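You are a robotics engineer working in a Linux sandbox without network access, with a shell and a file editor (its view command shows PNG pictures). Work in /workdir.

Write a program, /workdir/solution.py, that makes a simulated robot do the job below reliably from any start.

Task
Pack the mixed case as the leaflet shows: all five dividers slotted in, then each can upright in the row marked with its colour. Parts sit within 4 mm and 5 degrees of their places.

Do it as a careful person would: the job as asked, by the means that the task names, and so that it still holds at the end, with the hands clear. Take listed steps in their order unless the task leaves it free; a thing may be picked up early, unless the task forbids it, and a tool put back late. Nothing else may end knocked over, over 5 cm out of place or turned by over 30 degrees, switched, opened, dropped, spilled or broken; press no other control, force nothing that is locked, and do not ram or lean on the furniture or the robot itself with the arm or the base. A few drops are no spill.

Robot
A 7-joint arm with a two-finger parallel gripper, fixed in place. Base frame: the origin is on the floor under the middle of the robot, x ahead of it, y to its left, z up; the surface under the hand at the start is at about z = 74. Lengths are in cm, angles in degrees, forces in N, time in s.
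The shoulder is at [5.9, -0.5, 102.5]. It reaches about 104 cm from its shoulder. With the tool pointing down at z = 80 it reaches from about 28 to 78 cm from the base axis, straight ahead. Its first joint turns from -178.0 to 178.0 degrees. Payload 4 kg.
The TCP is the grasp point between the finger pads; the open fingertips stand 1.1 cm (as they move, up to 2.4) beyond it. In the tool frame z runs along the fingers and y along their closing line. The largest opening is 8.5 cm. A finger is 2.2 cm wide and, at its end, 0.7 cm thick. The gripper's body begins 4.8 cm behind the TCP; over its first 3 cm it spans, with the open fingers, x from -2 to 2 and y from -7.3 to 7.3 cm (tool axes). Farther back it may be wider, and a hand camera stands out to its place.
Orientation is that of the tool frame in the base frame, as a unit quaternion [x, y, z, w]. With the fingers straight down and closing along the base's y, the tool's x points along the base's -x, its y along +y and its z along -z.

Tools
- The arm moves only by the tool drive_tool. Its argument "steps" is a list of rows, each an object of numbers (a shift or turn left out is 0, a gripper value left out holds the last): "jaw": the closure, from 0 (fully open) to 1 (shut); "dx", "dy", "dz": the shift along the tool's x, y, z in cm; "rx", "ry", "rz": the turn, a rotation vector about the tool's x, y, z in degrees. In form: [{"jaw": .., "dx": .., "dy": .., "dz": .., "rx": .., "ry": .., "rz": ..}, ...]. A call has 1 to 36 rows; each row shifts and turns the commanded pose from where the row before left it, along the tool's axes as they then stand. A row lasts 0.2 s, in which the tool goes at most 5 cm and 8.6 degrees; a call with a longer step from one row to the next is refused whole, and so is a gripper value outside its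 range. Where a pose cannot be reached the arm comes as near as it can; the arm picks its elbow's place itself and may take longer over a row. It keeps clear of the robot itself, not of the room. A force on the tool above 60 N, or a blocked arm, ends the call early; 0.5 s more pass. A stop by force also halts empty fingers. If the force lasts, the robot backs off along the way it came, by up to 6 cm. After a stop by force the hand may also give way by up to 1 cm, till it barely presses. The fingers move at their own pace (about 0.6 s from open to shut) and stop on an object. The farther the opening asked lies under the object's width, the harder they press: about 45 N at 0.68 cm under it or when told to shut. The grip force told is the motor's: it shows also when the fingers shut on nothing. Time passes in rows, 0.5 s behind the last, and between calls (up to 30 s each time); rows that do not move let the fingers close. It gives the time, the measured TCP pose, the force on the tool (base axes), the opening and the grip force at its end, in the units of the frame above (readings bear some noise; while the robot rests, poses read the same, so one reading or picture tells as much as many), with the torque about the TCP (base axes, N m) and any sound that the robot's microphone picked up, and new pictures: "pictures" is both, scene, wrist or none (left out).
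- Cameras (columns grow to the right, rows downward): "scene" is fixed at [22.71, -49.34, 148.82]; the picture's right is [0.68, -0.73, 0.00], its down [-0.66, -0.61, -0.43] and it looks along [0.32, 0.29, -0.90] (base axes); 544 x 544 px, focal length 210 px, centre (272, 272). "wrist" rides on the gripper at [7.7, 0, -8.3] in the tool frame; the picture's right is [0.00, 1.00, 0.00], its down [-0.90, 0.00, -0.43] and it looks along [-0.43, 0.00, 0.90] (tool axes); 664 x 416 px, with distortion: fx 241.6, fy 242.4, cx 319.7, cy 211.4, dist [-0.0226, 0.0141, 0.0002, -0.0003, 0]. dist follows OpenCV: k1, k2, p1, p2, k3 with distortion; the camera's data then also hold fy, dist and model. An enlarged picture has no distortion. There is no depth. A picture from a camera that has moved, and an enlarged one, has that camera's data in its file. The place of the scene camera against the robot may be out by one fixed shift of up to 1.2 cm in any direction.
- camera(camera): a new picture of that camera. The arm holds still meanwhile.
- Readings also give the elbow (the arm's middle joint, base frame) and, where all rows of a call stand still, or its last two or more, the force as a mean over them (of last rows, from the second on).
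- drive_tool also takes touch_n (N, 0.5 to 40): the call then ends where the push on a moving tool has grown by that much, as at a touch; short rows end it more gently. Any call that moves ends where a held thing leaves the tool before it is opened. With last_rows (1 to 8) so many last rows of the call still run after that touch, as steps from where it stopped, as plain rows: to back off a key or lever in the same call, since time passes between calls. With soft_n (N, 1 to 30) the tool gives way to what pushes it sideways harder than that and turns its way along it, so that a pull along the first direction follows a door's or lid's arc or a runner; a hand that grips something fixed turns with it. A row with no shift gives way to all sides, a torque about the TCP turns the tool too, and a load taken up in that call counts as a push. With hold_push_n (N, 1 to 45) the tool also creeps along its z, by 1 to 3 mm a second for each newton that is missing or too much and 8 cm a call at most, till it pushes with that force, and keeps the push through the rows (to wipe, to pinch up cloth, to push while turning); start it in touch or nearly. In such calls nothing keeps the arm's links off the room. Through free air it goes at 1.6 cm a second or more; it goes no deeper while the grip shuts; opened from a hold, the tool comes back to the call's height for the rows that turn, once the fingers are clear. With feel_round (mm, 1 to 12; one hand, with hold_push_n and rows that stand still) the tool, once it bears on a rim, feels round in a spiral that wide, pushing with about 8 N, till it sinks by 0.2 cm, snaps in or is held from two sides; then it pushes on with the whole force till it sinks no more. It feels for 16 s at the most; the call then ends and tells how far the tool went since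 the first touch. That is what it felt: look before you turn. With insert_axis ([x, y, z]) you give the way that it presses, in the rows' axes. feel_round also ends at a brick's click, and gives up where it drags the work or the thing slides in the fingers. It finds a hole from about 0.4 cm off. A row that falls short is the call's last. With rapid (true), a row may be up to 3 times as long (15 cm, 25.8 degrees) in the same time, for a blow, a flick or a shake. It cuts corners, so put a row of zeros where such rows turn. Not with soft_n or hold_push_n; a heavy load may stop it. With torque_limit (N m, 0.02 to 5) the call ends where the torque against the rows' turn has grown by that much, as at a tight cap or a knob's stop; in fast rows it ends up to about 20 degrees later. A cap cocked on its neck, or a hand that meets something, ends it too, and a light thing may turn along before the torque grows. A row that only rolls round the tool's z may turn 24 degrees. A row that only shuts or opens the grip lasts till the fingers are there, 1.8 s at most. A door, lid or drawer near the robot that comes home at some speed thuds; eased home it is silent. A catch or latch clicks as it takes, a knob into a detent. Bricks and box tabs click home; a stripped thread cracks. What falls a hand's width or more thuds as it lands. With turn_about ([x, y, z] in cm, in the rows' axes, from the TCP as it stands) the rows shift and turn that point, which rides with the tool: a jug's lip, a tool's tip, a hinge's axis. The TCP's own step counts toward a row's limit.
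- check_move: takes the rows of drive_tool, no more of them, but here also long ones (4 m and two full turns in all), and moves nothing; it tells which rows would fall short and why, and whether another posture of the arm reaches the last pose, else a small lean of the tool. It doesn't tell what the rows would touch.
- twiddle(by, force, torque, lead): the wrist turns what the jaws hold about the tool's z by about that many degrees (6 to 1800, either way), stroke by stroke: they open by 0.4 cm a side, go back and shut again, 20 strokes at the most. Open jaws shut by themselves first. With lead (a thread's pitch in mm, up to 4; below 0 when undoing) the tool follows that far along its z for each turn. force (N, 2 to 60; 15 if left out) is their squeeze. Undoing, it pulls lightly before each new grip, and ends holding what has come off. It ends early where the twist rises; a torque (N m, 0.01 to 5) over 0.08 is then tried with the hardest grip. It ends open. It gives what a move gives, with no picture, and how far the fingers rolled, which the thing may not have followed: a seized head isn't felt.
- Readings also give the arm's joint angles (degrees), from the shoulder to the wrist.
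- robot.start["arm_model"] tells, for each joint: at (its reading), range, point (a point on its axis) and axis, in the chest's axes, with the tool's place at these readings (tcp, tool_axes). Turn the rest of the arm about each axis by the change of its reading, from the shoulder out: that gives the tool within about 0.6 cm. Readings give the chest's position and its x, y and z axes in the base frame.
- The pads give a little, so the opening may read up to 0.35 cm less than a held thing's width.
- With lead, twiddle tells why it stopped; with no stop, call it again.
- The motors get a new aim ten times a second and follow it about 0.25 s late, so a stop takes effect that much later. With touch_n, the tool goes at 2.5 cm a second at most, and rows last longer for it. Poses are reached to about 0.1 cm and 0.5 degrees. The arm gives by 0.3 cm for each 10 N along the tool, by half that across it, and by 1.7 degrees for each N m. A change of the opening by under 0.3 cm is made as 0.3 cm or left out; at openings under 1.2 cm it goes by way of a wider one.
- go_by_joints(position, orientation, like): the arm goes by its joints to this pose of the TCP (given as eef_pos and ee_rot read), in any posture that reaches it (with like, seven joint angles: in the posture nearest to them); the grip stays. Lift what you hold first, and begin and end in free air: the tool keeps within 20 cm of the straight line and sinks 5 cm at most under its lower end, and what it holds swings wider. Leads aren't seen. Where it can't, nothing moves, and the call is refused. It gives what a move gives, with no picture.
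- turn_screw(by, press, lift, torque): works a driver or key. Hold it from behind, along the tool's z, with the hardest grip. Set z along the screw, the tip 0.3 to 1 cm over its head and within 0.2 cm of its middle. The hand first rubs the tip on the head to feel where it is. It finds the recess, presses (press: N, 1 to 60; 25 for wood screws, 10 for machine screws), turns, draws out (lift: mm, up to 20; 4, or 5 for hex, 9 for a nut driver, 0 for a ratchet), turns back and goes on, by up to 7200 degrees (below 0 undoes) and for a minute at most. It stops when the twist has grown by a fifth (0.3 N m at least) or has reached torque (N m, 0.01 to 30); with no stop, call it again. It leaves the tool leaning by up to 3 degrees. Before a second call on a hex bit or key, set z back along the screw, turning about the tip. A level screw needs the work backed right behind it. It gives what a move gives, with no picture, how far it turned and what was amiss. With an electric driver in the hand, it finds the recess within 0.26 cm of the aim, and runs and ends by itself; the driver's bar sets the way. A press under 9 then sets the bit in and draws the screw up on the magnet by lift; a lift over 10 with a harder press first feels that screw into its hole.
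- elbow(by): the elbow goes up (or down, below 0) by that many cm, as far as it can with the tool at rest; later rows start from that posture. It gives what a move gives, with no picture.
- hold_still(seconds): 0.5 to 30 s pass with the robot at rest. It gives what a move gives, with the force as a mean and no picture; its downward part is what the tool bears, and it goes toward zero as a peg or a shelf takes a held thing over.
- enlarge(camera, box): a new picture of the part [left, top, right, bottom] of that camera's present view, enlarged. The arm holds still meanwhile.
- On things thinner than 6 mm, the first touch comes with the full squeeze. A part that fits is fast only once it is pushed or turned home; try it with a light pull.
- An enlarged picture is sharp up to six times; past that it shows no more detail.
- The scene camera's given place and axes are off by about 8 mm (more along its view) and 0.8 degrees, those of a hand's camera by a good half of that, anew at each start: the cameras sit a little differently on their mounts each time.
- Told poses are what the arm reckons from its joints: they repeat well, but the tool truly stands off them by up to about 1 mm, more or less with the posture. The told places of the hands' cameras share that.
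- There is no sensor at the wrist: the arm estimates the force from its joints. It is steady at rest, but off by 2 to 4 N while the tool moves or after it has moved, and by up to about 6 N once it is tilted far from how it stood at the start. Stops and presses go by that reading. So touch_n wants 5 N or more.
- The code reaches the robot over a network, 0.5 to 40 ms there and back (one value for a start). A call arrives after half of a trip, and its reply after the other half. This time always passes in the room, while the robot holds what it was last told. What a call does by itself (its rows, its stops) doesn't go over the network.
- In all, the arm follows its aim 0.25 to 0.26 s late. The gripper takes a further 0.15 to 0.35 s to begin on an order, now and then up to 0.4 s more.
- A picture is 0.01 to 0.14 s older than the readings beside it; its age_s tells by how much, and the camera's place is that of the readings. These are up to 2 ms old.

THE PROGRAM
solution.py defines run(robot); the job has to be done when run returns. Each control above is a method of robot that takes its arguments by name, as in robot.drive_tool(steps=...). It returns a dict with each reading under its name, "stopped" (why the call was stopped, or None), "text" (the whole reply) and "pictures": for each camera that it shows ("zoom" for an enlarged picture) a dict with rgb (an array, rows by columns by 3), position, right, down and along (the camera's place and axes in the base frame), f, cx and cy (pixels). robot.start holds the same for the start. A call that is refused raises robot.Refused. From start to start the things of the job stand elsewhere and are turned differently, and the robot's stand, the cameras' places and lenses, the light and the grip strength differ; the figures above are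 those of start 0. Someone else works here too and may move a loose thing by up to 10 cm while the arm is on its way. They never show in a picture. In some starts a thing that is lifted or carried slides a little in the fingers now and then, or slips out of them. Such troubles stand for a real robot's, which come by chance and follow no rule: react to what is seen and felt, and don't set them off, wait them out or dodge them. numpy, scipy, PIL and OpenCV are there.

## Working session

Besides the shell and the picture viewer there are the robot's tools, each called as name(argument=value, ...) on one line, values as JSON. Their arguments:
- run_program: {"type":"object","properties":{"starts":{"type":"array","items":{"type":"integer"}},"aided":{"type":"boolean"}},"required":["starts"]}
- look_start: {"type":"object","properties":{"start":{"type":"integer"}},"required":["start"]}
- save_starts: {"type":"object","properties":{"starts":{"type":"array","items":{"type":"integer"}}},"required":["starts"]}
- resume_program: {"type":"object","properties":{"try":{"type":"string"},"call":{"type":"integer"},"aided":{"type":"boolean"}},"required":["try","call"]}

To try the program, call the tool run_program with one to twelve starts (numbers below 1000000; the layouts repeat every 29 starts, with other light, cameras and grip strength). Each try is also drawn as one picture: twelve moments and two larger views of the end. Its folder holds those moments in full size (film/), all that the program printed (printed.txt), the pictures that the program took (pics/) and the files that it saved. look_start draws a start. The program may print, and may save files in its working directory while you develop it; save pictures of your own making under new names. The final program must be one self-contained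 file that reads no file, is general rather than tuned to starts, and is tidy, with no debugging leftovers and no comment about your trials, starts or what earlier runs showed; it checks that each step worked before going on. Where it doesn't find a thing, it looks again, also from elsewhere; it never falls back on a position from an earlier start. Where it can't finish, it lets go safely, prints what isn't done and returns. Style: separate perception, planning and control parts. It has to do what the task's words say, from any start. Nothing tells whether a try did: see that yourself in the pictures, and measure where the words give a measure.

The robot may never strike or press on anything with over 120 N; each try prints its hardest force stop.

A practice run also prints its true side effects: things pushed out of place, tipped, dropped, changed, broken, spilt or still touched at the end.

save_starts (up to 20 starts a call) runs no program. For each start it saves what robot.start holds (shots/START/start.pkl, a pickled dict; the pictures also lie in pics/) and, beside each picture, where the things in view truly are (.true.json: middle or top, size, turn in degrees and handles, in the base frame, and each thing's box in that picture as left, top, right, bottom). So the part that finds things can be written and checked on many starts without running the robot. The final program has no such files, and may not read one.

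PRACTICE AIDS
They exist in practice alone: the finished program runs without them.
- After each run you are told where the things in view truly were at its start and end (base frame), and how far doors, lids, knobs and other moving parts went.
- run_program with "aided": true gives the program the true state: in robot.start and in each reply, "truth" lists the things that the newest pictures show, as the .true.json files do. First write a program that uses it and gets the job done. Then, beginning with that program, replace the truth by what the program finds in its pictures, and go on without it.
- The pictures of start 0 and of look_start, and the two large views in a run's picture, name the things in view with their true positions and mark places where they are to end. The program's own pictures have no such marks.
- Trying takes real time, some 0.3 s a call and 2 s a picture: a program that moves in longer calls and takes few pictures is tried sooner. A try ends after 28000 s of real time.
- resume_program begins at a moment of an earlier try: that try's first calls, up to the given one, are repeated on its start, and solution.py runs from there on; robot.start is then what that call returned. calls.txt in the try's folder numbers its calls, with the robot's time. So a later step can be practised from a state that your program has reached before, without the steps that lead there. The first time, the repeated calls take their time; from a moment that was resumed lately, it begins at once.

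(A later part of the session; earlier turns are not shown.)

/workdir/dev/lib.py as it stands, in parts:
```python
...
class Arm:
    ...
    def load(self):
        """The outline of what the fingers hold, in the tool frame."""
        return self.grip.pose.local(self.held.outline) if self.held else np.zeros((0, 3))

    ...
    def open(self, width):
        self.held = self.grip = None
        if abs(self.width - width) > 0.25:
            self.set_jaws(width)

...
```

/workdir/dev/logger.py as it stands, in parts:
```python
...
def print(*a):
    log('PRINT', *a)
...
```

run_program(starts=[20,21,22,23,24,25,26,27,28,158])

```text
start 20: the program ran to its end; ended at 1138 s after 497 calls; force stops 0; side effects: none; picture: runs/035_start20/film.png
truly, at the start (base frame, cm): can case middle [41.5, 33.2, 77.9], turned -43.0 degrees; long divider middle [23.7, 47.7, 78.3], turned 45.0 degrees; long divider middle [26.1, 45.3, 78.3], turned 45.0 degrees; short divider middle [53.3, 13.9, 78.3], turned 48.0 degrees; short divider middle [55.8, 11.7, 78.3], turned 48.0 degrees; short divider middle [58.3, 9.4, 78.3], turned 48.0 degrees; pale ale can middle [-2.7, 54.1, 81.8], turned -93.0 degrees; pale ale can middle [9.6, 64.2, 81.8], turned -123.0 degrees; pale ale can middle [28.2, 78.4, 81.8], turned 134.0 degrees; lager can middle [9.9, 45.5, 81.8], turned 62.0 degrees; lager can middle [16.0, 54.2, 81.8], turned -85.0 degrees; lager can middle [22.9, 65.9, 81.8], turned -105.0 degrees; red ale can middle [63.4, 3.3, 81.8], turned -57.0 degrees; red ale can middle [74.2, 14.4, 81.8], turned 36.0 degrees; red ale can middle [71.1, 27.1, 81.8], turned 65.0 degrees; stout can middle [71.0, -13.5, 81.8], turned -71.0 degrees
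truly, at the end (base frame, cm): can case middle [41.8, 33.0, 77.9], turned -43.0 degrees; long divider middle [39.3, 30.3, 77.9], turned -43.0 degrees; long divider middle [44.2, 35.6, 77.9], turned -43.0 degrees; short divider middle [41.8, 33.0, 77.9], turned 47.0 degrees; short divider middle [47.0, 28.0, 77.9], turned 47.0 degrees; short divider middle [36.5, 37.8, 77.9], turned 47.0 degrees; pale ale can middle [-2.7, 54.1, 81.8], turned -93.0 degrees; pale ale can middle [9.6, 64.2, 81.8], turned -123.0 degrees; pale ale can middle [38.8, 45.5, 82.2], turned 17.0 degrees; lager can middle [9.9, 45.5, 81.8], turned 62.0 degrees; lager can middle [16.0, 54.2, 81.8], turned -85.0 degrees; lager can middle [44.0, 40.9, 82.2], turned -133.0 degrees; red ale can middle [39.7, 25.1, 82.2], turned -55.0 degrees; red ale can middle [44.4, 30.4, 82.2], turned 68.0 degrees; red ale can middle [49.3, 35.8, 82.2], turned 82.0 degrees; stout can middle [44.9, 20.3, 82.2], turned -69.0 degrees
Looking again: no part that is left can be moved.
Not packed: orange can, orange can, blue can, blue can.

start 21: the program ran to its end; ended at 723 s after 344 calls; force stops 0; side effects: none; picture: runs/035_start21/film.png
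truly, at the start (base frame, cm): can case middle [53.3, -1.6, 77.9], turned -97.0 degrees; long divider middle [48.9, 22.7, 78.3], turned 0.0 degrees; long divider middle [48.8, 19.3, 78.3], turned 0.0 degrees; short divider middle [50.5, -22.4, 78.3], turned 0.0 degrees; short divider middle [50.5, -25.8, 78.3], turned 0.0 degrees; short divider middle [50.5, -29.2, 78.3], turned 0.0 degrees; pale ale can middle [37.9, 42.0, 81.8], turned -27.0 degrees; pale ale can middle [43.5, 52.3, 81.8], turned 104.0 degrees; pale ale can middle [56.8, 42.3, 81.8], turned -58.0 degrees; lager can middle [38.5, 30.7, 81.8], turned -133.0 degrees; lager can middle [54.1, 30.2, 81.8], turned -101.0 degrees; lager can middle [63.3, 31.4, 81.8], turned -93.0 degrees; red ale can middle [51.2, -37.2, 81.8], turned -39.0 degrees; red ale can middle [73.8, -53.8, 81.8], turned 32.0 degrees; red ale can middle [67.3, -25.0, 81.8], turned -17.0 degrees; stout can middle [39.8, -43.6, 81.8], turned -145.0 degrees
truly, at the end (base frame, cm): can case middle [53.1, -1.6, 77.9], turned -97.0 degrees; long divider middle [49.5, -1.2, 77.9], turned 83.0 degrees; long divider middle [56.6, -2.0, 77.9], turned 83.0 degrees; short divider middle [53.1, -1.6, 77.9], turned -7.0 degrees; short divider middle [52.2, -8.8, 77.9], turned -7.0 degrees; short divider middle [54.0, 5.5, 77.9], turned -7.0 degrees; pale ale can middle [47.1, 9.8, 82.2], turned -34.0 degrees; pale ale can middle [54.4, 8.9, 82.2], turned 98.0 degrees; pale ale can middle [61.4, 8.2, 82.2], turned -64.0 degrees; lager can middle [46.4, 2.9, 82.2], turned -139.0 degrees; lager can middle [53.4, 1.8, 82.2], turned -107.0 degrees; lager can middle [60.7, 1.1, 82.2], turned -100.0 degrees; red ale can middle [45.5, -4.3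, 82.2], turned -46.0 degrees; red ale can middle [59.6, -6.2, 82.2], turned 145.0 degrees; red ale can middle [52.5, -5.3, 82.2], turned -24.0 degrees; stout can middle [44.6, -11.6, 82.2], turned -152.0 degrees
The case is packed.

start 22: the program ran to its end; ended at 713 s after 346 calls; force stops 0; side effects: none; picture: runs/035_start22/film.png
truly, at the start (base frame, cm): can case middle [51.3, -6.6, 77.9], turned -97.0 degrees; long divider middle [50.2, 18.2, 78.3], turned 0.0 degrees; long divider middle [50.1, 14.8, 78.3], turned 0.0 degrees; short divider middle [50.8, -27.1, 78.3], turned 2.0 degrees; short divider middle [50.9, -30.5, 78.3], turned 2.0 degrees; short divider middle [51.1, -33.9, 78.3], turned 2.0 degrees; pale ale can middle [37.3, 33.7, 81.8], turned 91.0 degrees; pale ale can middle [50.0, 35.5, 81.8], turned -45.0 degrees; pale ale can middle [69.1, 31.7, 81.8], turned -36.0 degrees; lager can middle [37.4, 24.4, 81.8], turned 169.0 degrees; lager can middle [55.8, 25.0, 81.8], turned -91.0 degrees; lager can middle [48.6, 50.2, 81.8], turned 172.0 degrees; red ale can middle [34.9, -40.9, 81.8], turned 46.0 degrees; red ale can middle [51.0, -42.7, 81.8], turned -134.0 degrees; red ale can middle [69.8, -36.9, 81.8], turned 52.0 degrees; stout can middle [36.4, -58.8, 81.8], turned -1.0 degrees
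truly, at the end (base frame, cm): can case middle [50.9, -6.3, 77.9], turned -97.0 degrees; long divider middle [47.3, -5.9, 77.9], turned 83.0 degrees; long divider middle [54.4, -6.8, 77.9], turned 83.0 degrees; short divider middle [50.9, -6.3, 77.9], turned -7.0 degrees; short divider middle [50.0, -13.4, 77.9], turned -7.0 degrees; short divider middle [51.8, 0.8, 77.9], turned -7.0 degrees; pale ale can middle [45.0, 5.1, 82.2], turned 83.0 degrees; pale ale can middle [52.3, 4.4, 82.2], turned -53.0 degrees; pale ale can middle [59.1, 3.5, 82.2], turned -73.0 degrees; lager can middle [44.2, -1.9, 82.2], turned 160.0 degrees; lager can middle [51.3, -2.9, 82.2], turned -98.0 degrees; lager can middle [58.5, -3.6, 82.2], turned 165.0 degrees; red ale can middle [43.2, -8.9, 82.2], turned 39.0 degrees; red ale can middle [50.3, -9.9, 82.2], turned -137.0 degrees; red ale can middle [57.5, -10.7, 82.2], turned 90.0 degrees; stout can middle [42.4, -16.0, 82.2], turned -7.0 degrees
The case is packed.

start 23: the program ran to its end; ended at 1053 s after 519 calls; force stops 0; side effects: none; picture: runs/035_start23/film.png
truly, at the start (base frame, cm): can case middle [35.6, 4.2, 77.9], turned -88.0 degrees; long divider middle [37.0, 27.9, 78.3], turned 2.0 degrees; long divider middle [37.1, 24.5, 78.3], turned 2.0 degrees; short divider middle [41.5, -16.0, 78.3], turned 4.0 degrees; short divider middle [41.8, -19.4, 78.3], turned 4.0 degrees; short divider middle [42.0, -22.8, 78.3], turned 4.0 degrees; pale ale can middle [28.0, 49.2, 81.8], turned 89.0 degrees; pale ale can middle [38.0, 52.8, 81.8], turned 129.0 degrees; pale ale can middle [49.5, 48.6, 81.8], turned -41.0 degrees; lager can middle [30.0, 36.0, 81.8], turned -101.0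 degrees; lager can middle [39.5, 38.2, 81.8], turned -79.0 degrees; lager can middle [57.6, 5.4, 81.8], turned 68.0 degrees; red ale can middle [29.7, -31.8, 81.8], turned -65.0 degrees; red ale can middle [44.0, -34.7, 81.8], turned -113.0 degrees; red ale can middle [62.1, -33.0, 81.8], turned 144.0 degrees; stout can middle [27.6, -44.5, 81.8], turned 14.0 degrees
truly, at the end (base frame, cm): can case middle [35.5, 5.0, 77.9], turned -88.0 degrees; long divider middle [31.9, 4.8, 77.9], turned -88.0 degrees; long divider middle [39.0, 5.1, 77.9], turned -88.0 degrees; short divider middle [35.5, 5.0, 77.9], turned 2.0 degrees; short divider middle [35.7, -2.2, 77.9], turned 2.0 degrees; short divider middle [35.2, 12.2, 77.9], turned 2.0 degrees; pale ale can middle [42.3, 16.1, 82.2], turned 92.0 degrees; pale ale can middle [35.0, 15.9, 82.2], turned 115.0 degrees; pale ale can middle [27.9, 15.6, 82.2], turned -24.0 degrees; lager can middle [42.6, 8.9, 82.2], turned -130.0 degrees; lager can middle [35.2, 8.8, 82.2], turned -92.0 degrees; lager can middle [28.0, 8.2, 82.2], turned 71.0 degrees; red ale can middle [42.9, 1.6, 82.2], turned -3.0 degrees; red ale can middle [35.4, 1.3, 82.2], turned -111.0 degrees; red ale can middle [28.3, 1.1, 82.2], turned 146.0 degrees; stout can middle [42.9, -5.4, 82.2], turned 19.0 degrees
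Looking again: the long divider does not go in.
Looking again: the long divider slipped out of the fingers.
Looking again: the blue can slipped out of the fingers.
Looking again: the black can slipped out of the fingers.
The case is packed.

start 24: the program ran to its end; ended at 743 s after 359 calls; force stops 0; side effects: none; picture: runs/035_start24/film.png
truly, at the start (base frame, cm): can case middle [55.6, -13.1, 77.9], turned -89.0 degrees; long divider middle [56.2, 10.7, 78.3], turned 8.0 degrees; long divider middle [56.7, 7.3, 78.3], turned 8.0 degrees; short divider middle [56.8, -32.4, 78.3], turned -2.0 degrees; short divider middle [56.7, -35.8, 78.3], turned -2.0 degrees; short divider middle [56.6, -39.2, 78.3], turned -2.0 degrees; pale ale can middle [47.7, 41.2, 81.8], turned -8.0 degrees; pale ale can middle [56.9, 29.7, 81.8], turned -81.0 degrees; pale ale can middle [66.5, 18.8, 81.8], turned -90.0 degrees; lager can middle [41.8, 23.3, 81.8], turned 78.0 degrees; lager can middle [56.3, 20.5, 81.8], turned -108.0 degrees; lager can middle [73.6, -3.0, 81.8], turned -151.0 degrees; red ale can middle [44.3, -46.8, 81.8], turned -89.0 degrees; red ale can middle [56.2, -47.3, 81.8], turned -123.0 degrees; red ale can middle [75.0, -15.8, 81.8], turned 2.0 degrees; stout can middle [44.6, -67.6, 81.8], turned 59.0 degrees
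truly, at the end (base frame, cm): can case middle [55.2, -12.6, 77.9], turned -89.0 degrees; long divider middle [51.6, -12.7, 77.9], turned 91.0 degrees; long divider middle [58.8, -12.5, 77.9], turned 91.0 degrees; short divider middle [55.2, -12.6, 77.9], turned 2.0 degrees; short divider middle [55.4, -19.7, 77.9], turned 1.0 degrees; short divider middle [55.1, -5.3, 77.9], turned 1.0 degrees; pale ale can middle [47.8, -1.9, 82.2], turned -7.0 degrees; pale ale can middle [54.9, -1.6, 82.2], turned -80.0 degrees; pale ale can middle [62.2, -1.5, 82.2], turned -161.0 degrees; lager can middle [47.8, -9.0, 82.2], turned 79.0 degrees; lager can middle [55.0, -8.9, 82.2], turned -107.0 degrees; lager can middle [62.2, -8.6, 82.2], turned -150.0 degrees; red ale can middle [48.0, -16.4, 82.2], turned -88.0 degrees; red ale can middle [55.1, -16.2, 82.2], turned -107.0 degrees; red ale can middle [62.3, -15.8, 82.2], turned 18.0 degrees; stout can middle [48.1, -23.6, 82.2], turned 135.0 degrees
The case is packed.

start 25: the program ran to its end; ended at 758 s after 345 calls; force stops 0; side effects: none; picture: runs/035_start25/film.png
truly, at the start (base frame, cm): can case middle [45.8, -3.6, 77.9], turned 176.0 degrees; long divider middle [48.3, 17.9, 78.3], turned -4.0 degrees; long divider middle [48.1, 14.5, 78.3], turned -4.0 degrees; short divider middle [37.3, -23.1, 78.3], turned 14.0 degrees; short divider middle [38.2, -26.4, 78.3], turned 14.0 degrees; short divider middle [39.0, -29.7, 78.3], turned 14.0 degrees; pale ale can middle [26.2, 37.3, 81.8], turned 53.0 degrees; pale ale can middle [39.3, 38.3, 81.8], turned 21.0 degrees; pale ale can middle [60.3, 42.0, 81.8], turned -44.0 degrees; lager can middle [26.9, 23.2, 81.8],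 turned 108.0 degrees; lager can middle [48.3, 27.1, 81.8], turned -116.0 degrees; lager can middle [68.1, 31.5, 81.8], turned 88.0 degrees; red ale can middle [30.2, -41.2, 81.8], turned -100.0 degrees; red ale can middle [58.1, -31.2, 81.8], turned -119.0 degrees; red ale can middle [44.7, -44.6, 81.8], turned 121.0 degrees; stout can middle [32.8, -53.2, 81.8], turned -88.0 degrees
truly, at the end (base frame, cm): can case middle [45.7, -3.3, 77.9], turned 176.0 degrees; long divider middle [45.5, -6.9, 77.9], turned -4.0 degrees; long divider middle [45.9, 0.2, 77.9], turned -4.0 degrees; short divider middle [45.7, -3.3, 77.9], turned 86.0 degrees; short divider middle [52.8, -3.7, 77.9], turned 86.0 degrees; short divider middle [38.5, -2.9, 77.9], turned 87.0 degrees; pale ale can middle [57.0, 3.1, 82.2], turned 50.0 degrees; pale ale can middle [56.5, -4.1, 82.2], turned 18.0 degrees; pale ale can middle [56.0, -11.2, 82.2], turned -48.0 degrees; lager can middle [49.6, 3.5, 82.2], turned 105.0 degrees; lager can middle [49.3, -3.6, 82.2], turned -120.0 degrees; lager can middle [48.8, -10.8, 82.2], turned 84.0 degrees; red ale can middle [41.5, -10.2, 82.2], turned -103.0 degrees; red ale can middle [42.6, 4.0, 82.2], turned -123.0 degrees; red ale can middle [42.0, -3.2, 82.2], turned 117.0 degrees; stout can middle [34.4, -9.9, 82.2], turned -91.0 degrees
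The case is packed.

start 26: the program ran to its end; ended at 798 s after 386 calls; force stops 0; side effects: none; picture: runs/035_start26/film.png
truly, at the start (base frame, cm): can case middle [43.5, 3.0, 77.9], turned -93.0 degrees; long divider middle [45.2, 27.4, 78.3], turned 11.0 degrees; long divider middle [45.8, 24.1, 78.3], turned 11.0 degrees; short divider middle [47.7, -17.2, 78.3], turned 2.0 degrees; short divider middle [47.8, -20.6, 78.3], turned 2.0 degrees; short divider middle [47.9, -24.0, 78.3], turned 2.0 degrees; pale ale can middle [34.2, 51.4, 81.8], turned 52.0 degrees; pale ale can middle [49.6, 37.4, 81.8], turned -123.0 degrees; pale ale can middle [69.5, 52.6, 81.8], turned -173.0 degrees; lager can middle [37.0, 41.4, 81.8], turned 9.0 degrees; lager can middle [63.1, 12.2, 81.8], turned 5.0 degrees; lager can middle [71.9, 39.2, 81.8], turned -161.0 degrees; red ale can middle [29.5, -25.6, 81.8], turned 85.0 degrees; red ale can middle [47.7, -32.4, 81.8], turned -119.0 degrees; red ale can middle [62.2, -4.7, 81.8], turned 18.0 degrees; stout can middle [35.7, -37.9, 81.8], turned 164.0 degrees
truly, at the end (base frame, cm): can case middle [43.4, 3.1, 77.9], turned -93.0 degrees; long divider middle [39.8, 3.2, 77.9], turned 87.0 degrees; long divider middle [47.0, 2.9, 77.9], turned 87.0 degrees; short divider middle [43.4, 3.1, 77.9], turned -3.0 degrees; short divider middle [43.0, -4.1, 77.9], turned -3.0 degrees; short divider middle [43.8, 10.2, 77.9], turned -3.0 degrees; pale ale can middle [43.8, 13.9, 82.2], turned 50.0 degrees; pale ale can middle [51.0, 13.5, 82.2], turned -126.0 degrees; pale ale can middle [36.6, 14.0, 82.2], turned 94.0 degrees; lager can middle [50.9, 6.4, 82.2], turned 8.0 degrees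; lager can middle [43.5, 6.7, 82.2], turned 2.0 degrees; lager can middle [36.3, 7.1, 82.2], turned -148.0 degrees; red ale can middle [50.4, -0.8, 82.2], turned 127.0 degrees; red ale can middle [43.0, -0.5, 82.2], turned -121.0 degrees; red ale can middle [36.0, -0.2, 82.2], turned 15.0 degrees; stout can middle [50.0, -8.1, 82.2], turned 161.0 degrees
Looking again: the blue can slipped out of the fingers.
The case is packed.

start 27: the program ran to its end; ended at 990 s after 519 calls; force stops 0; side effects: none; picture: runs/035_start27/film.png
truly, at the start (base frame, cm): can case middle [40.8, -7.9, 77.9], turned -87.0 degrees; long divider middle [46.4, 15.9, 78.3], turned -7.0 degrees; long divider middle [46.0, 12.5, 78.3], turned -7.0 degrees; short divider middle [47.6, -29.8, 78.3], turned -4.0 degrees; short divider middle [47.4, -33.2, 78.3], turned -4.0 degrees; short divider middle [47.1, -36.6, 78.3], turned -4.0 degrees; pale ale can middle [32.7, 35.7, 81.8], turned -115.0 degrees; pale ale can middle [48.1, 39.2, 81.8], turned 14.0 degrees; pale ale can middle [63.6, 42.1, 81.8], turned 120.0 degrees; lager can middle [34.8, 25.9, 81.8], turned -112.0 degrees; lager can middle [49.5, 24.7, 81.8], turned -118.0 degrees; lager can middle [61.2, 28.4, 81.8], turned -97.0 degrees; red ale can middle [33.5, -47.9, 81.8], turned -145.0 degrees; red ale can middle [64.5, -8.2, 81.8], turned 134.0 degrees; red ale can middle [57.8, -45.2, 81.8], turned -104.0 degrees; stout can middle [32.8, -58.8, 81.8], turned -96.0 degrees
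truly, at the end (base frame, cm): can case middle [40.9, -8.2, 77.9], turned -87.0 degrees; long divider middle [37.3, -8.5, 77.9], turned -86.0 degrees; long divider middle [44.4, -8.0, 77.9], turned -87.0 degrees; short divider middle [40.9, -8.3, 77.9], turned 4.0 degrees; short divider middle [41.3, -15.5, 77.9], turned 3.0 degrees; short divider middle [40.4, -1.1, 77.9], turned 3.0 degrees; pale ale can middle [47.5, 3.0, 82.2], turned -172.0 degrees; pale ale can middle [40.1, 2.5, 82.2], turned 18.0 degrees; pale ale can middle [33.0, 2.2, 82.2], turned 123.0 degrees; lager can middle [47.8, -4.2, 82.2], turned -135.0 degrees; lager can middle [40.4, -4.7, 82.2], turned -115.0 degrees; lager can middle [33.4, -5.3, 82.2], turned -93.0 degrees; red ale can middle [48.0, -11.3, 82.2], turned -141.0 degrees; red ale can middle [41.1, -12.0, 82.2], turned 135.0 degrees; red ale can middle [33.9, -12.4, 82.2], turned -101.0 degrees; stout can middle [48.5, -18.7, 82.2], turned -120.0 degrees
Looking again: the orange can slipped out of the fingers.
Looking again: the blue can slipped out of the fingers.
Looking again: the blue can slipped out of the fingers.
Looking again: the black can slipped out of the fingers.
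The case is packed.

start 28: the program ran to its end; ended at 1047 s after 510 calls; force stops 0; side effects: none; picture: runs/035_start28/film.png
truly, at the start (base frame, cm): can case middle [50.1, -4.9, 77.9], turned 174.0 degrees; long divider middle [47.5, 19.5, 78.3], turned 2.0 degrees; long divider middle [47.6, 16.1, 78.3], turned 2.0 degrees; short divider middle [40.6, -22.3, 78.3], turned 8.0 degrees; short divider middle [41.1, -25.6, 78.3], turned 8.0 degrees; short divider middle [41.5, -29.0, 78.3], turned 8.0 degrees; pale ale can middle [31.8, 41.7, 81.8], turned -85.0 degrees; pale ale can middle [43.1, 40.5, 81.8], turned -71.0 degrees; pale ale can middle [77.3, 26.5, 81.8], turned -166.0 degrees; lager can middle [33.1, 31.0, 81.8], turned -121.0 degrees; lager can middle [43.5, 29.7, 81.8], turned -98.0 degrees; lager can middle [63.8, 29.8, 81.8], turned 2.0 degrees; red ale can middle [40.8, -54.2, 81.8], turned -80.0 degrees; red ale can middle [36.0, -39.5, 81.8], turned 22.0 degrees; red ale can middle [63.8, -48.6, 81.8], turned -88.0 degrees; stout can middle [30.8, -52.8, 81.8], turned 54.0 degrees
truly, at the end (base frame, cm): can case middle [50.0, -4.7, 77.9], turned 174.0 degrees; long divider middle [49.6, -8.3, 77.9], turned -6.0 degrees; long divider middle [50.3, -1.2, 77.9], turned -6.0 degrees; short divider middle [49.9, -4.7, 77.9], turned 84.0 degrees; short divider middle [57.1, -5.4, 77.9], turned 84.0 degrees; short divider middle [42.8, -4.0, 77.9], turned 84.0 degrees; pale ale can middle [61.5, 1.1, 82.2], turned -91.0 degrees; pale ale can middle [60.8, -6.0, 82.2], turned -77.0 degrees; pale ale can middle [59.9, -13.0, 82.2], turned -157.0 degrees; lager can middle [54.1, 2.1, 82.2], turned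 -127.0 degrees; lager can middle [53.5, -5.3, 82.2], turned -102.0 degrees; lager can middle [52.7, -12.3, 82.2], turned -4.0 degrees; red ale can middle [46.2, -4.4, 82.2], turned -86.0 degrees; red ale can middle [45.6, -11.6, 82.2], turned 16.0 degrees; red ale can middle [47.0, 2.8, 82.2], turned -95.0 degrees; stout can middle [38.5, -10.8, 82.2], turned 48.0 degrees
Looking again: the long divider slipped out of the fingers.
Looking again: the long divider slipped out of the fingers.
Looking again: the long divider slipped out of the fingers.
Looking again: the blue can slipped out of the fingers.
The case is packed.

start 158: the program ran to its end; ended at 742 s after 350 calls; force stops 0; side effects: none; picture: runs/035_start158/film.png
truly, at the start (base frame, cm): can case middle [52.9, -11.2, 77.9], turned -179.0 degrees; long divider middle [53.5, 11.7, 78.3], turned -5.0 degrees; long divider middle [53.2, 8.4, 78.3], turned -5.0 degrees; short divider middle [52.4, -32.5, 78.3], turned -2.0 degrees; short divider middle [52.3, -35.9, 78.3], turned -2.0 degrees; short divider middle [52.1, -39.3, 78.3], turned -2.0 degrees; pale ale can middle [38.8, 42.3, 81.8], turned -70.0 degrees; pale ale can middle [75.9, 22.1, 81.8], turned 95.0 degrees; pale ale can middle [59.5, 38.0, 81.8], turned 98.0 degrees; lager can middle [39.1, 19.2, 81.8], turned 102.0 degrees; lager can middle [48.2, 22.6, 81.8], turned -95.0 degrees; lager can middle [62.4, 21.6, 81.8], turned -100.0 degrees; red ale can middle [41.4, -48.2, 81.8], turned -97.0 degrees; red ale can middle [69.6, -30.4, 81.8], turned 107.0 degrees; red ale can middle [33.8, -35.9, 81.8], turned -70.0 degrees; stout can middle [42.0, -59.4, 81.8], turned 166.0 degrees
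truly, at the end (base frame, cm): can case middle [52.8, -11.2, 77.9], turned -179.0 degrees; long divider middle [52.7, -7.6, 77.9], turned 1.0 degrees; long divider middle [52.9, -14.8, 77.9], turned 1.0 degrees; short divider middle [52.8, -11.2, 77.9], turned -89.0 degrees; short divider middle [45.6, -11.3, 77.9], turned -89.0 degrees; short divider middle [59.9, -11.1, 77.9], turned -89.0 degrees; pale ale can middle [63.3, -3.7, 82.2], turned -129.0 degrees; pale ale can middle [63.6, -18.3, 82.2], turned 96.0 degrees; pale ale can middle [63.5, -10.9, 82.2], turned 55.0 degrees; lager can middle [56.1, -3.9, 82.2], turned 102.0 degrees; lager can middle [56.4, -11.0, 82.2], turned -124.0 degrees; lager can middle [56.5, -18.4, 82.2], turned -98.0 degrees; red ale can middle [49.3, -11.2, 82.2], turned -96.0 degrees; red ale can middle [49.2, -18.4, 82.2], turned 139.0 degrees; red ale can middle [49.1, -4.0, 82.2], turned -69.0 degrees; stout can middle [41.9, -11.4, 82.2], turned 168.0 degrees
The case is packed.
```

View /workdir/runs/035_start20/film.png

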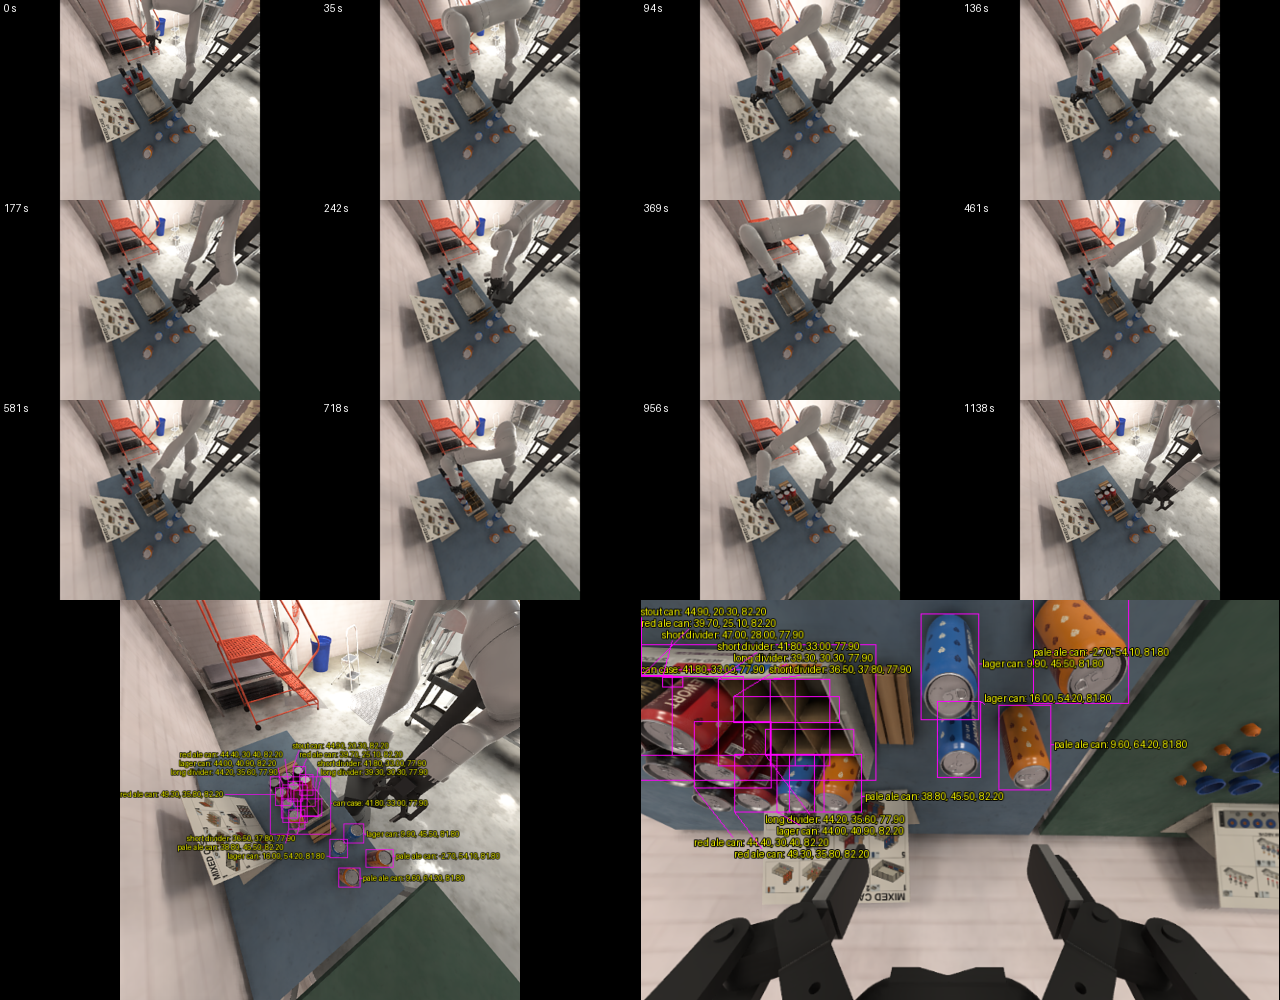

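```bash
cd /workdir; grep -n "Area(\|TABLE_NEAR\|SWEEP\|ROBOT_STAND\|azimuth(" src/*.py | grep -v "azimuth(wrist_of\|azimuth(middle)\|azimuth(eye)" | cut -c1-190; sed -n 1,60p src/00_geometry.py; ls runs/035_start20 runs/035_start20/pics | head -20
```

```text
src/00_geometry.py:65:def azimuth(point):
src/00_geometry.py:259:ROBOT_STAND = Box(Pose([-8, 2, TABLE]), [28, 26, 1.5], ("black",))
src/10_perception.py:185:    wide = Area(area.low - margin, area.point(area.shape) + margin, area.step)
src/10_perception.py:614:        for solid in solids + [ROBOT_STAND]:
src/20_planning.py:94:        return Area(self.footprints.min(0) - 25, self.footprints.max(0) + 25, step)
src/20_planning.py:196:        self.area = Area((-20, -110), (125, 110), 0.5)
src/40_job.py:7:TABLE_NEAR = 22.0
src/40_job.py:8:SWEEP = (-80, -57, -34, -11, 12, 35, 58)
src/40_job.py:38:        angles = sorted(wrap(angle - azimuth(target) + np.arange(0, 360, 90))) + np.array(azimuth(target))
src/40_job.py:45:                 for angle in SWEEP]
src/40_job.py:75:        world.leaflet = world.leaflet or search_leaflet(views, Area((55, -40), (95, 40), 0.5))
src/40_job.py:89:            pose = find_case(views, Area((22, -45), (78, 45), 0.5), np.arange(0, 180, 2), calibrate=True)
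src/40_job.py:97:        lids = [(lid, paint) for lid, paint in find_lids(views, Area((18, -88), (98, 72), 0.2), world.case)
src/40_job.py:104:            for divider in find_standing_dividers(views, Area((20, -60), (80, 55), 0.2), np.arange(0, 180, 2)):
src/40_job.py:133:                found = Search(views, part, world.solids()).anywhere(Area((24, -88), (95, 66), 1.5))
src/40_job.py:161:        if not found or found.middle[0] < TABLE_NEAR:
src/40_job.py:221:        views = self.opposite_views(edge.p, 27, azimuth(edge.p) + 90)
src/40_job.py:233:        views = self.opposite_views(rack.pose.at_height(top).p, 30, azimuth(rack.pose.p) + 90)
"""Pack a mixed case: two long dividers, three short ones, then the cans row by row.

The file has five parts: geometry (frames, solids, the things of the job), perception
(pictures to poses), planning (grips and paths), control (the arm) and the job itself.
Lengths are in cm and angles in degrees, in the robot's base frame.
"""
import collections
import contextlib
import dataclasses
import functools
import itertools
import math

import cv2
import numpy as np
from scipy import ndimage, optimize, sparse, spatial
from scipy.spatial.transform import Rotation

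# =============================================================================
# Geometry
# =============================================================================

X, Y, UP = np.eye(3)
TABLE = 74.0

CASE_HALF = np.array([14.6, 11.0])
CASE_HEIGHT, CASE_WALL, CASE_FLOOR = 7.8, 0.3, 0.4
RIM = TABLE + CASE_HEIGHT
PITCH = 7.2
ROWS = PITCH * np.array([-1.5, -0.5, 0.5, 1.5])
COLUMNS = PITCH * np.array([-1.0, 0.0, 1.0])

DIVIDER_LENGTH = {"long": 28.3, "short": 21.1}
DIVIDER_HEIGHT, DIVIDER_THICKNESS = 7.0, 0.3
# Where the notches lie along a divider, and whether they open upwards (1) or downwards (-1).
NOTCHES = {"long": ((-7.2, 0.0, 7.2), 1), "short": ((-3.6, 3.6), -1)}
# Places in the case in the leaflet's order: kind, x, y and turn in the case's frame.
DIVIDER_PLACES = [("long", 0.0, -3.6, 0), ("long", 0.0, 3.6, 0), ("short", 0.0, 0.0, 90),
                  ("short", -7.2, 0.0, 90), ("short", 7.2, 0.0, 90)]
SEATED_TOP = TABLE + CASE_FLOOR + DIVIDER_HEIGHT
RACK_SPACING, RACK_LENGTH, RACK_HEIGHT, SLOT_FLOOR = 3.4, 14.0, 2.6, TABLE + 0.8
RACKED_TOP = SLOT_FLOOR + DIVIDER_HEIGHT

CAN_RADIUS, CAN_HEIGHT, LID_RADIUS, NECK_HEIGHT = 3.3, 15.7, 2.7, 1.5
LID = TABLE + CAN_HEIGHT
COLOURS = ["orange", "blue", "red", "black"]

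LEAFLET_HALF, LEAFLET_LEAN = np.array([21.0, 14.85]), 30.0

SHOULDER = np.array([6.0, 0.0, 102.5])
UPPER_ARM, FOREARM, WRIST_TO_TCP = 42.1, 31.4, 30.95
WRIST_RANGE = (25.7, 72.3)
MAX_OPENING = 8.5
CAMERA_IN_TOOL = np.array([7.7, 0.0, -8.3])


def heading(angle):
    return np.array([math.cos(math.radians(angle)), math.sin(math.radians(angle)), 0.0])


runs/035_start20:
calls.txt
film
film.png
pics
printed.txt
solution.py

runs/035_start20/pics:
000_scene.json
000_scene.png
000_wrist.json
000_wrist.png
005_wrist.json
005_wrist.png
007_wrist.json
007_wrist.png
009_wrist.json
009_wrist.png
012_wrist.json
```

```bash
cd /workdir; sed -n 1,95p src/10_perception.py; sed -n 140,198p src/10_perception.py; sed -n 268,282p src/10_perception.py; sed -n 312,425p src/10_perception.py; sed -n 547,571p src/10_perception.py; ls shots | tr '\n' ' '
```

```text
# =============================================================================
# Perception
# =============================================================================

class Camera:
    """What is learnt about the wrist camera: the error of its mount and its colour cast."""

    def __init__(self):
        self.mount = np.zeros(6)
        self.gains = np.ones(3, np.float32)


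class View:
    """One picture of the wrist camera, with the parts that the hand hides blanked out."""

    def __init__(self, picture, camera, tool, width, held=None):
        self.camera = camera
        self.rgb = np.asarray(picture["rgb"], np.float32)
        u, _, v = np.linalg.svd(np.column_stack([picture[k] for k in ("right", "down", "along")]))
        self.told = Pose(picture["position"], u @ v)
        self.focal = np.array([picture["f"], picture.get("fy", picture["f"])])
        self.centre = np.array([picture["cx"], picture["cy"]]) - 0.5
        self.dist = np.array(picture.get("dist", np.zeros(5)), float)
        self.layers = {}
        self.unmasked = self.rgb.copy()  # dev
        hidden = self.silhouette(tool.place(lattice([-2, 2], [-3, 3], [-4.8, -7])))
        for link, side in itertools.product(finger_links(width), (-1, 1)):
            hidden |= self.silhouette(tool.place(np.vstack(link) * [1, side, 1]))
        if held is not None:
            hidden |= self.silhouette(held)
        self.rgb[cv2.dilate(hidden, np.ones((17, 17), np.uint8)) > 0] = np.nan

    def pose(self, mount=None):
        mount = self.camera.mount if mount is None else mount
        return self.told @ Pose(mount[:3], turn(mount[3:]))

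    def project(self, points):
        """Pixels of points; those outside the lens's field come out far off the picture."""
        local = self.pose().local(points)
        depth = np.maximum(local[..., 2], 1e-3)
        a, b = local[..., 0] / depth, local[..., 1] / depth
        r2 = a * a + b * b
        k1, k2, p1, p2 = self.dist[:4]
        bounded = np.minimum(r2, 3.0)
        gain = 1 + k1 * bounded + k2 * bounded ** 2
        pixels = np.stack([a * gain + 2 * p1 * a * b + p2 * (bounded + 2 * a * a),
                           b * gain + p1 * (bounded + 2 * b * b) + 2 * p2 * a * b], -1)
        return np.clip(pixels * self.focal + self.centre, -8000, 8000).astype(np.float32)

    def silhouette(self, points):
        mask = np.zeros(self.rgb.shape[:2], np.uint8)
        points = points[self.pose().local(points)[:, 2] > 0.5]
        if len(points) > 2:
            cv2.fillConvexPoly(mask, cv2.convexHull(self.project(points).round().astype(np.int32)), 1)
        return mask

    def lookup(self, image, points):
        """The values of an image of this view at points in space; NaN where they are not seen."""
        pixels = self.project(points).reshape(-1, 2)
        count = len(pixels)
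        pixels = np.resize(pixels, (count // 1024 + 1, 1024, 2))
        values = cv2.remap(image, pixels, None, cv2.INTER_LINEAR, borderValue=(np.nan,) * 4)
        return values.reshape(-1, *image.shape[2:])[:count].reshape(points.shape[:-1] + image.shape[2:])

    def colours(self, points):
        return self.lookup(self.rgb, points) * self.camera.gains

    def layer(self, material):
        """How much each pixel looks like a material, from 0 to 1."""
        if not self.layers:
            self.layers = materials(cv2.GaussianBlur(self.rgb, (3, 3), 0.7) * self.camera.gains)
        return self.layers[material]

    def shows(self, material, points):
        return self.lookup(self.layer(material), points)

    def sees_past(self, points, things):
        """Which points are not behind one of the things."""
        eye = self.pose().p
        rays = points[:, None] + np.linspace(0.02, 0.6, 24)[:, None] * (eye - points)[:, None]
        clear = np.ones(len(points), bool)
        for thing in things:
            clear &= thing.distance(rays).min(1) > 0.3
        return clear

    def reproject(self, points, mount):
        """Where points seen at their heights would lie with another camera mount."""
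        rays = self.pose().local(points)
        pose = self.pose(mount)
        rays = rays @ pose.R.T
        return pose.p + rays * ((points[:, 2] - pose.p[2]) / rays[:, 2])[:, None]




def peak_offsets(response, offsets):
    """The place and height of the peak in each row; the height is 0 for rows not wholly seen."""
    seen = np.isfinite(response).all(1)
    response = np.nan_to_num(response)
    index = response.argmax(1)
    seen &= (index > 0) & (index < len(offsets) - 1)
    index = np.clip(index, 1, len(offsets) - 2)
    left, middle, right = (response[np.arange(len(index)), index + k] for k in (-1, 0, 1))
    fraction = 0.5 * (right - left) / np.maximum(2 * middle - left - right, 1e-9)
    return offsets[index] + np.clip(fraction, -1, 1) * (offsets[1] - offsets[0]), middle * seen


def peaks(scores, spacing, least=0.0):
    """The indices of the local maxima above a least score, best first."""
    found = np.argwhere((scores == ndimage.maximum_filter(scores, spacing)) & (scores > least))
    return found[np.argsort(-scores[tuple(found.T)])]


class Area:
    """A level grid of places to search."""

    def __init__(self, low, high, step):
        self.low, self.step = np.array(low[:2], float), step
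        self.xs, self.ys = (np.arange(a, b, step) for a, b in zip(low[:2], high[:2]))
        self.shape = len(self.xs), len(self.ys)

    @classmethod
    def around(cls, point, reach, step):
        return cls(point[:2] - reach, point[:2] + reach, step)

    def points(self, z):
        return lattice(self.xs, self.ys, [z]).reshape(*self.shape, 3)

    def point(self, index):
        return self.low + self.step * np.array(index)


# ---- The case and the leaflet ------------------------------------------------

def search_white_outline(views, area, points, normals, yaws):
    """The best few level poses of an outline with white inside it, as pairs of score and pose."""
    probes = np.stack([points - 0.2 * normals, points + 0.8 * normals], 1)
    margin = gap(probes, np.zeros(2)).max() + 1
    wide = Area(area.low - margin, area.point(area.shape) + margin, area.step)
    images = [np.log(whiteness(cv2.GaussianBlur(view.rgb, (3, 3), 0.8))) for view in views]
    layers = {z: mean_seen(np.array([view.lookup(image, wide.points(z)) for view, image in zip(views, images)]))
              for z in np.unique(probes[..., 2].round(1))}

    def window(probe):
        i, j = np.round((probe[:2] + margin) / area.step).astype(int)
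        return layers[probe[2].round(1)][i:i + area.shape[0], j:j + area.shape[1]]

    scores = np.array([sum(np.nan_to_num(np.clip(window(inner) - window(outer), -0.2, 0.4))
                           for inner, outer in probes @ turn(yaw * UP).T) for yaw in yaws]) / len(points)
    return [(scores[k, i, j], level(*area.point((i, j)), 0, yaws[k])) for k, i, j in peaks(scores, 7)[:5]]


    return case, ((found + 6) / (expected + 6)).min(), found.min() >= 8


def find_case(views, area, yaws, packed=(), calibrate=False):
    """Search an area for the case and give its pose, or None."""
    camera = views[0].camera
    mount, best = camera.mount, (0.5, None, camera.mount)
    for _, guess in search_white_outline(views, area, *rim_outline(1.75), yaws):
        camera.mount = mount
        pose, share, fixed = fit_case(views, guess, packed, calibrate=calibrate)
        if fixed and share > best[0]:
            best = share, pose, camera.mount
    camera.mount = best[2]
    return best[1]



def search_leaflet(views, area):
    """The leaflet as a solid, or None."""
    slope = math.cos(math.radians(LEAFLET_LEAN)) * UP + math.sin(math.radians(LEAFLET_LEAN)) * X
    points = [TABLE * UP + y * Y for y in np.linspace(-19, 19, 12)]
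    normals = [-slope] * 12
    for side, height in itertools.product((-1, 1), (3, 7, 11, 15, 19)):
        points.append(TABLE * UP + side * LEAFLET_HALF[0] * Y + height * slope)
        normals.append(side * Y)
    found = search_white_outline(views, area, np.array(points), np.array(normals), np.arange(-20, 21, 2))
    if not found or found[0][0] < 0.12:
        return None
    sheet = Pose(TABLE * UP + LEAFLET_HALF[1] * slope, np.column_stack([Y, slope, np.cross(Y, slope)]))
    return Box(found[0][1] @ sheet, [*LEAFLET_HALF + 0.5, 1.0], COLOURS + ["card"])


# ---- Standing cans -----------------------------------------------------------

LID_CONTRAST = 0.5


def lid_evidence(view, area, z):
    """How much each place of a level area looks like the middle of a lid: a grey disc within rings."""
    points = area.points(z)
    colours = np.log(view.colours(points) + 10)
    seen = np.isfinite(colours[..., 0]).astype(np.float32)
    du, dv = (np.nan_to_num(ndimage.gaussian_filter(colours, (0.7, 0.7, 0), order=order)) / area.step
              for order in ((1, 0, 0), (0, 1, 0)))
    energy = (du ** 2 + dv ** 2).sum(-1) + 0.15
    reach = round(3.0 / area.step)
    u, v = area.step * np.mgrid[-reach:reach + 1, -reach:reach + 1]
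    radius, double = np.hypot(u, v), 2 * np.arctan2(v, u)
    ring, disc = (radius > 2.1) & (radius < 2.95), radius < 1.9

    def gather(image, weights, shape):
        return cv2.filter2D(image, -1, (weights * shape / shape.sum()).astype(np.float32),
                            borderType=cv2.BORDER_CONSTANT)

    roundness = (gather((du ** 2 - dv ** 2).sum(-1) / energy, np.cos(double), ring)
                 + gather(2 * (du * dv).sum(-1) / energy, np.sin(double), ring))
    grey = gather(np.nan_to_num(view.shows("metal", points)), 1, disc)
    return np.where(gather(seen, 1, ring) > 0.9, roundness * grey, np.nan)


def rim_steps(view, centres, spokes):
    """How much brighter a lid's rim round each centre would be than its inside and its outside, along each spoke."""
    brightness = np.log(view.rgb.min(-1) + 10)
    inside, rim, outside = (view.lookup(brightness, centres[:, None] + radius * spokes) for radius in (2.35, 2.62, 2.9))
    return np.nan_to_num(np.tanh(np.array([rim - inside, rim - outside]) / 0.3))


def centre_lid(view, point):
    """The middle of the level lid near a point, from the bright ring of its rim, and that ring's contrast.

    The rim is compared only with what belongs to the can: the lid's wall on the far side, the shoulder on the near.
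    """
    spokes = circle(1, 48)
    sights = view.pose().p - point - LID_RADIUS * spokes
    slants = (sights * spokes).sum(1) / sights[:, 2]
    weights = np.array([ramp(slants, 0.15, -0.05), ramp(slants, -0.3, -0.1)]) + 1e-6
    for reach, step in ((0.6, 0.1), (0.1, 0.025)):
        shifts = np.arange(-reach, reach + step / 2, step)
        centres = point + lattice(shifts, shifts, [0])
        contrast = np.einsum("ics,is->c", rim_steps(view, centres, spokes), weights / weights.sum(1, keepdims=True)) / 2
        point = centres[contrast.argmax()]
    return point, contrast.max()


def lid_in_view(view, point):
    """Whether a lid at a point would show whole, and from near and steeply enough to be made out."""
    sight = view.pose().p - point
    return norm(sight) < min(37, 1.55 * sight[2]) and np.isfinite(view.colours(point + circle(3.3, 12))).all()


def paint_of(views, lid):
    """For each colour, the share of the shoulder under a lid that shows it."""
    shares, weights = [], []
    for view in views:
        towards = view.pose().p - lid
        shoulder = np.array([lid + radius * heading(angle_of(towards) + side) - drop * UP
                             for radius, drop in ((3.0, 0.7), (3.15, 1.2)) for side in range(-60, 61, 15)])
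        share = np.array([mean_seen(view.shows(colour, shoulder), least=6) for colour in COLOURS])
        shares.append(np.nan_to_num(share))
        slant = gap(towards, 0 * UP) / towards[2]
        weight = np.interp(slant, [0, 0.1, 0.5, 1.0, 1.6], [0.02, 0.05, 0.5, 0.4, 0])
        weights.append(np.isfinite(share[0]) * weight + 1e-6)
    return np.average(shares, 0, weights)


def find_lids(views, area, case):
    """The lids of the cans that stand on the table or in the case, each with the paint seen under it."""
    points = area.points(LID + CASE_FLOOR / 2)
    evidence = np.array([lid_evidence(view, area, LID + CASE_FLOOR / 2) for view in views])
    weights = np.isfinite(evidence) * np.array([norm(points - view.pose().p) ** -4 for view in views])
    score = (np.nan_to_num(evidence) * weights).sum(0) / np.maximum(weights.sum(0), 1e-20)
    lids = []
    for i, j in peaks(score, round(8 / area.step), 0.28):
        guess = np.r_[points[i, j, :2], LID + CASE_FLOOR * over_case(case, points[i, j])]
        lid, contrast = centre_lid(views[weights[:, i, j].argmax()], guess)
        paint = paint_of(views, lid)
        STAT.append((lid, score[i, j], contrast, paint)) if "STAT" in globals() else None  # dev
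        if score[i, j] + 0.25 * contrast + 0.25 * paint.max() > 0.63:
            lids.append((lid, paint))
    return lids


def name_cans(lids, colours):
    """Cans for the lids, sharing out the colours that are left by the paint seen under each."""
    shares = np.reshape([[paint[COLOURS.index(colour)] for colour in colours] for _, paint in lids],
                        (len(lids), len(colours)))
    return [Can(colours[k], Pose(lids[n][0])) for n, k in zip(*optimize.linear_sum_assignment(-shares))]




def find_standing_dividers(views, area, yaws):
    """The dividers that stand in their racks within an area."""
    points = area.points(RACKED_TOP)
    mosaic = mean_seen(np.array([view.colours(points) for view in views])).astype(np.float32)
    reach = round(10 / area.step)
    score, direction = np.zeros(area.shape), np.zeros(area.shape)
    for yaw in yaws:
        side = np.round(0.55 * heading(yaw + 90)[:2] / area.step).astype(int)
        left, right = np.roll(mosaic, side, (0, 1)), np.roll(mosaic, -side, (0, 1))
        evidence = np.maximum(edge_evidence(left, mosaic, right, 0.3), edge_evidence(right, mosaic, left, 0.3))
        end = np.round(reach * heading(yaw)[1::-1]).astype(int)
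        kernel = cv2.line(np.zeros((2 * reach + 1,) * 2, np.float32), reach - end, reach + end, 1)
        total = cv2.filter2D(np.nan_to_num(evidence), -1, kernel / kernel.sum(), borderType=cv2.BORDER_CONSTANT)
        direction[total > score] = yaw
        score = np.maximum(score, total)
    dividers = []
    for i, j in peaks(score, round(2.5 / area.step), 0.22)[:40]:
        if all(divider.distance(points[i, j]) > 1.5 for divider in dividers):
            divider = measure_divider(views, level(*points[i, j], direction[i, j]), 0.05)
            if divider and all(other.distance(divider.pose.p) > 1.5 for other in dividers):
                dividers.append(divider)
    return dividers

0 1 10 11 12 13 14 15 16 17 18 19 2 3 4 5 6 7 8 9 
```

save_starts(starts=[20,21,22,23,24,25,26,27,28,49])

```text
shots/20: start.pkl, pics/000_scene.true.json, pics/000_wrist.true.json
shots/21: start.pkl, pics/000_scene.true.json, pics/000_wrist.true.json
shots/22: start.pkl, pics/000_scene.true.json, pics/000_wrist.true.json
shots/23: start.pkl, pics/000_scene.true.json, pics/000_wrist.true.json
shots/24: start.pkl, pics/000_scene.true.json, pics/000_wrist.true.json
shots/25: start.pkl, pics/000_scene.true.json, pics/000_wrist.true.json
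shots/26: start.pkl, pics/000_scene.true.json, pics/000_wrist.true.json
shots/27: start.pkl, pics/000_scene.true.json, pics/000_wrist.true.json
shots/28: start.pkl, pics/000_scene.true.json, pics/000_wrist.true.json
shots/49: start.pkl, pics/000_scene.true.json, pics/000_wrist.true.json
```

```bash
cd /workdir/dev; cat > t80.py <<'EOF'
import pickle,json,numpy as np
from scipy.spatial.transform import Rotation
for s in list(range(29))+[49]:
    st=pickle.load(open(f'/workdir/shots/{s}/start.pkl','rb'))
    T=json.load(open(f'/workdir/shots/{s}/pics/000_scene.true.json'))
    T=T if isinstance(T,list) else T.get('things',T)
    if s==20: print(T[0], {t['name'] for t in T}, st.keys())
    P=np.array([t['middle'] for t in T if 'middle' in t and ('can' in t['name'])])[:,:2]
    case=[t for t in T if t['name']=='can case'][0]['middle']
    u=np.linalg.svd(P-P.mean(0))[2][1]; u=u*np.sign(u@P.mean(0))
    e=np.array(st['eef_pos']); R=Rotation.from_quat(st['ee_rot']).as_matrix()
    az=lambda p:round(np.degrees(np.arctan2(p[1],p[0]-6)))
    azs=[az(p) for p in P]
    print(s,'eef',e.round(),az(e),'toolyaw',round(np.degrees(np.arctan2(-R[1,0],-R[0,0]))),'case',az(case),'axis',round(np.degrees(np.arctan2(u[1],u[0]))),'mean',az(P.mean(0)),'span',min(azs),max(azs),'rmax',round(np.hypot(P[:,0]-6,P[:,1]).max()),len(P),'scene',np.array(st['pictures']['scene']['position']).round(),[t['middle'] for t in T if 'leaf' in t['name']])
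EOF
python3 t80.py
```

```text
Traceback (most recent call last):
  File "/workdir/dev/t80.py", line 8, in <module>
    P=np.array([t['middle'] for t in T if 'middle' in t and ('can' in t['name'])])[:,:2]
      ~~~~~~~~~~~~~~~~~~~~~~~~~~~~~~~~~~~~~~~~~~~~~~~~~~~~~~~~~~~~~~~~~~~~~~~~~~~~^^^^^^
IndexError: too many indices for array: array is 1-dimensional, but 2 were indexed
```

View /workdir/shots/20/pics/000_scene.png

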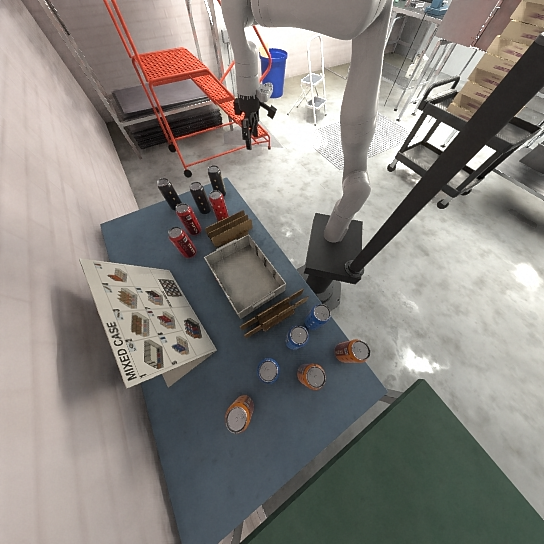

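```bash
cd /workdir/dev; head -c 700 ../shots/20/pics/000_scene.true.json; echo; sed -i "s/if 'middle' in t and ('can' in t\['name'\])/if 'can' in t['name']/; s/t\['middle'\]/t.get('middle_cm',t.get('middle'))/g; s/\[0\]\['middle'\]/[0].get('middle_cm')/" t80.py; python3 t80.py 2>&1 | tail -40
```

```text
{"time_s": 0.0, "things": [{"name": "can case", "centre": [41.5, 33.2, 77.9], "size": [31.2, 22.0, 7.8], "yaw": -43.0, "tilt": 0, "foot_top_z": [74.0, 81.8], "box": [204, 234, 286, 319]}, {"name": "long divider", "centre": [23.7, 47.7, 78.3], "size": [28.3, 0.3, 7.0], "yaw": 45.0, "tilt": 0, "foot_top_z": [74.8, 81.8], "box": [244, 296, 309, 338]}, {"name": "long divider", "centre": [26.1, 45.3, 78.3], "size": [28.3, 0.3, 7.0], "yaw": 45.0, "tilt": 0, "foot_top_z": [74.8, 81.8], "box": [240, 289, 304, 330]}, {"name": "short divider", "centre": [53.3, 13.9, 78.3], "size": [21.1, 0.3, 7.0], "yaw": 48.0, "tilt": 0, "foot_top_z": [74.8, 81.8], "box": [211, 219, 253, 247]}, {"name": "short divide
Traceback (most recent call last):
  File "/workdir/dev/t80.py", line 8, in <module>
    P=np.array([t.get('middle_cm',t.get('middle')) for t in T if 'can' in t['name']])[:,:2]
      ~~~~~~~~~~~~~~~~~~~~~~~~~~~~~~~~~~~~~~~~~~~~~~~~~~~~~~~~~~~~~~~~~~~~~~~~~~~~~~~^^^^^^
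IndexError: too many indices for array: array is 1-dimensional, but 2 were indexed
```

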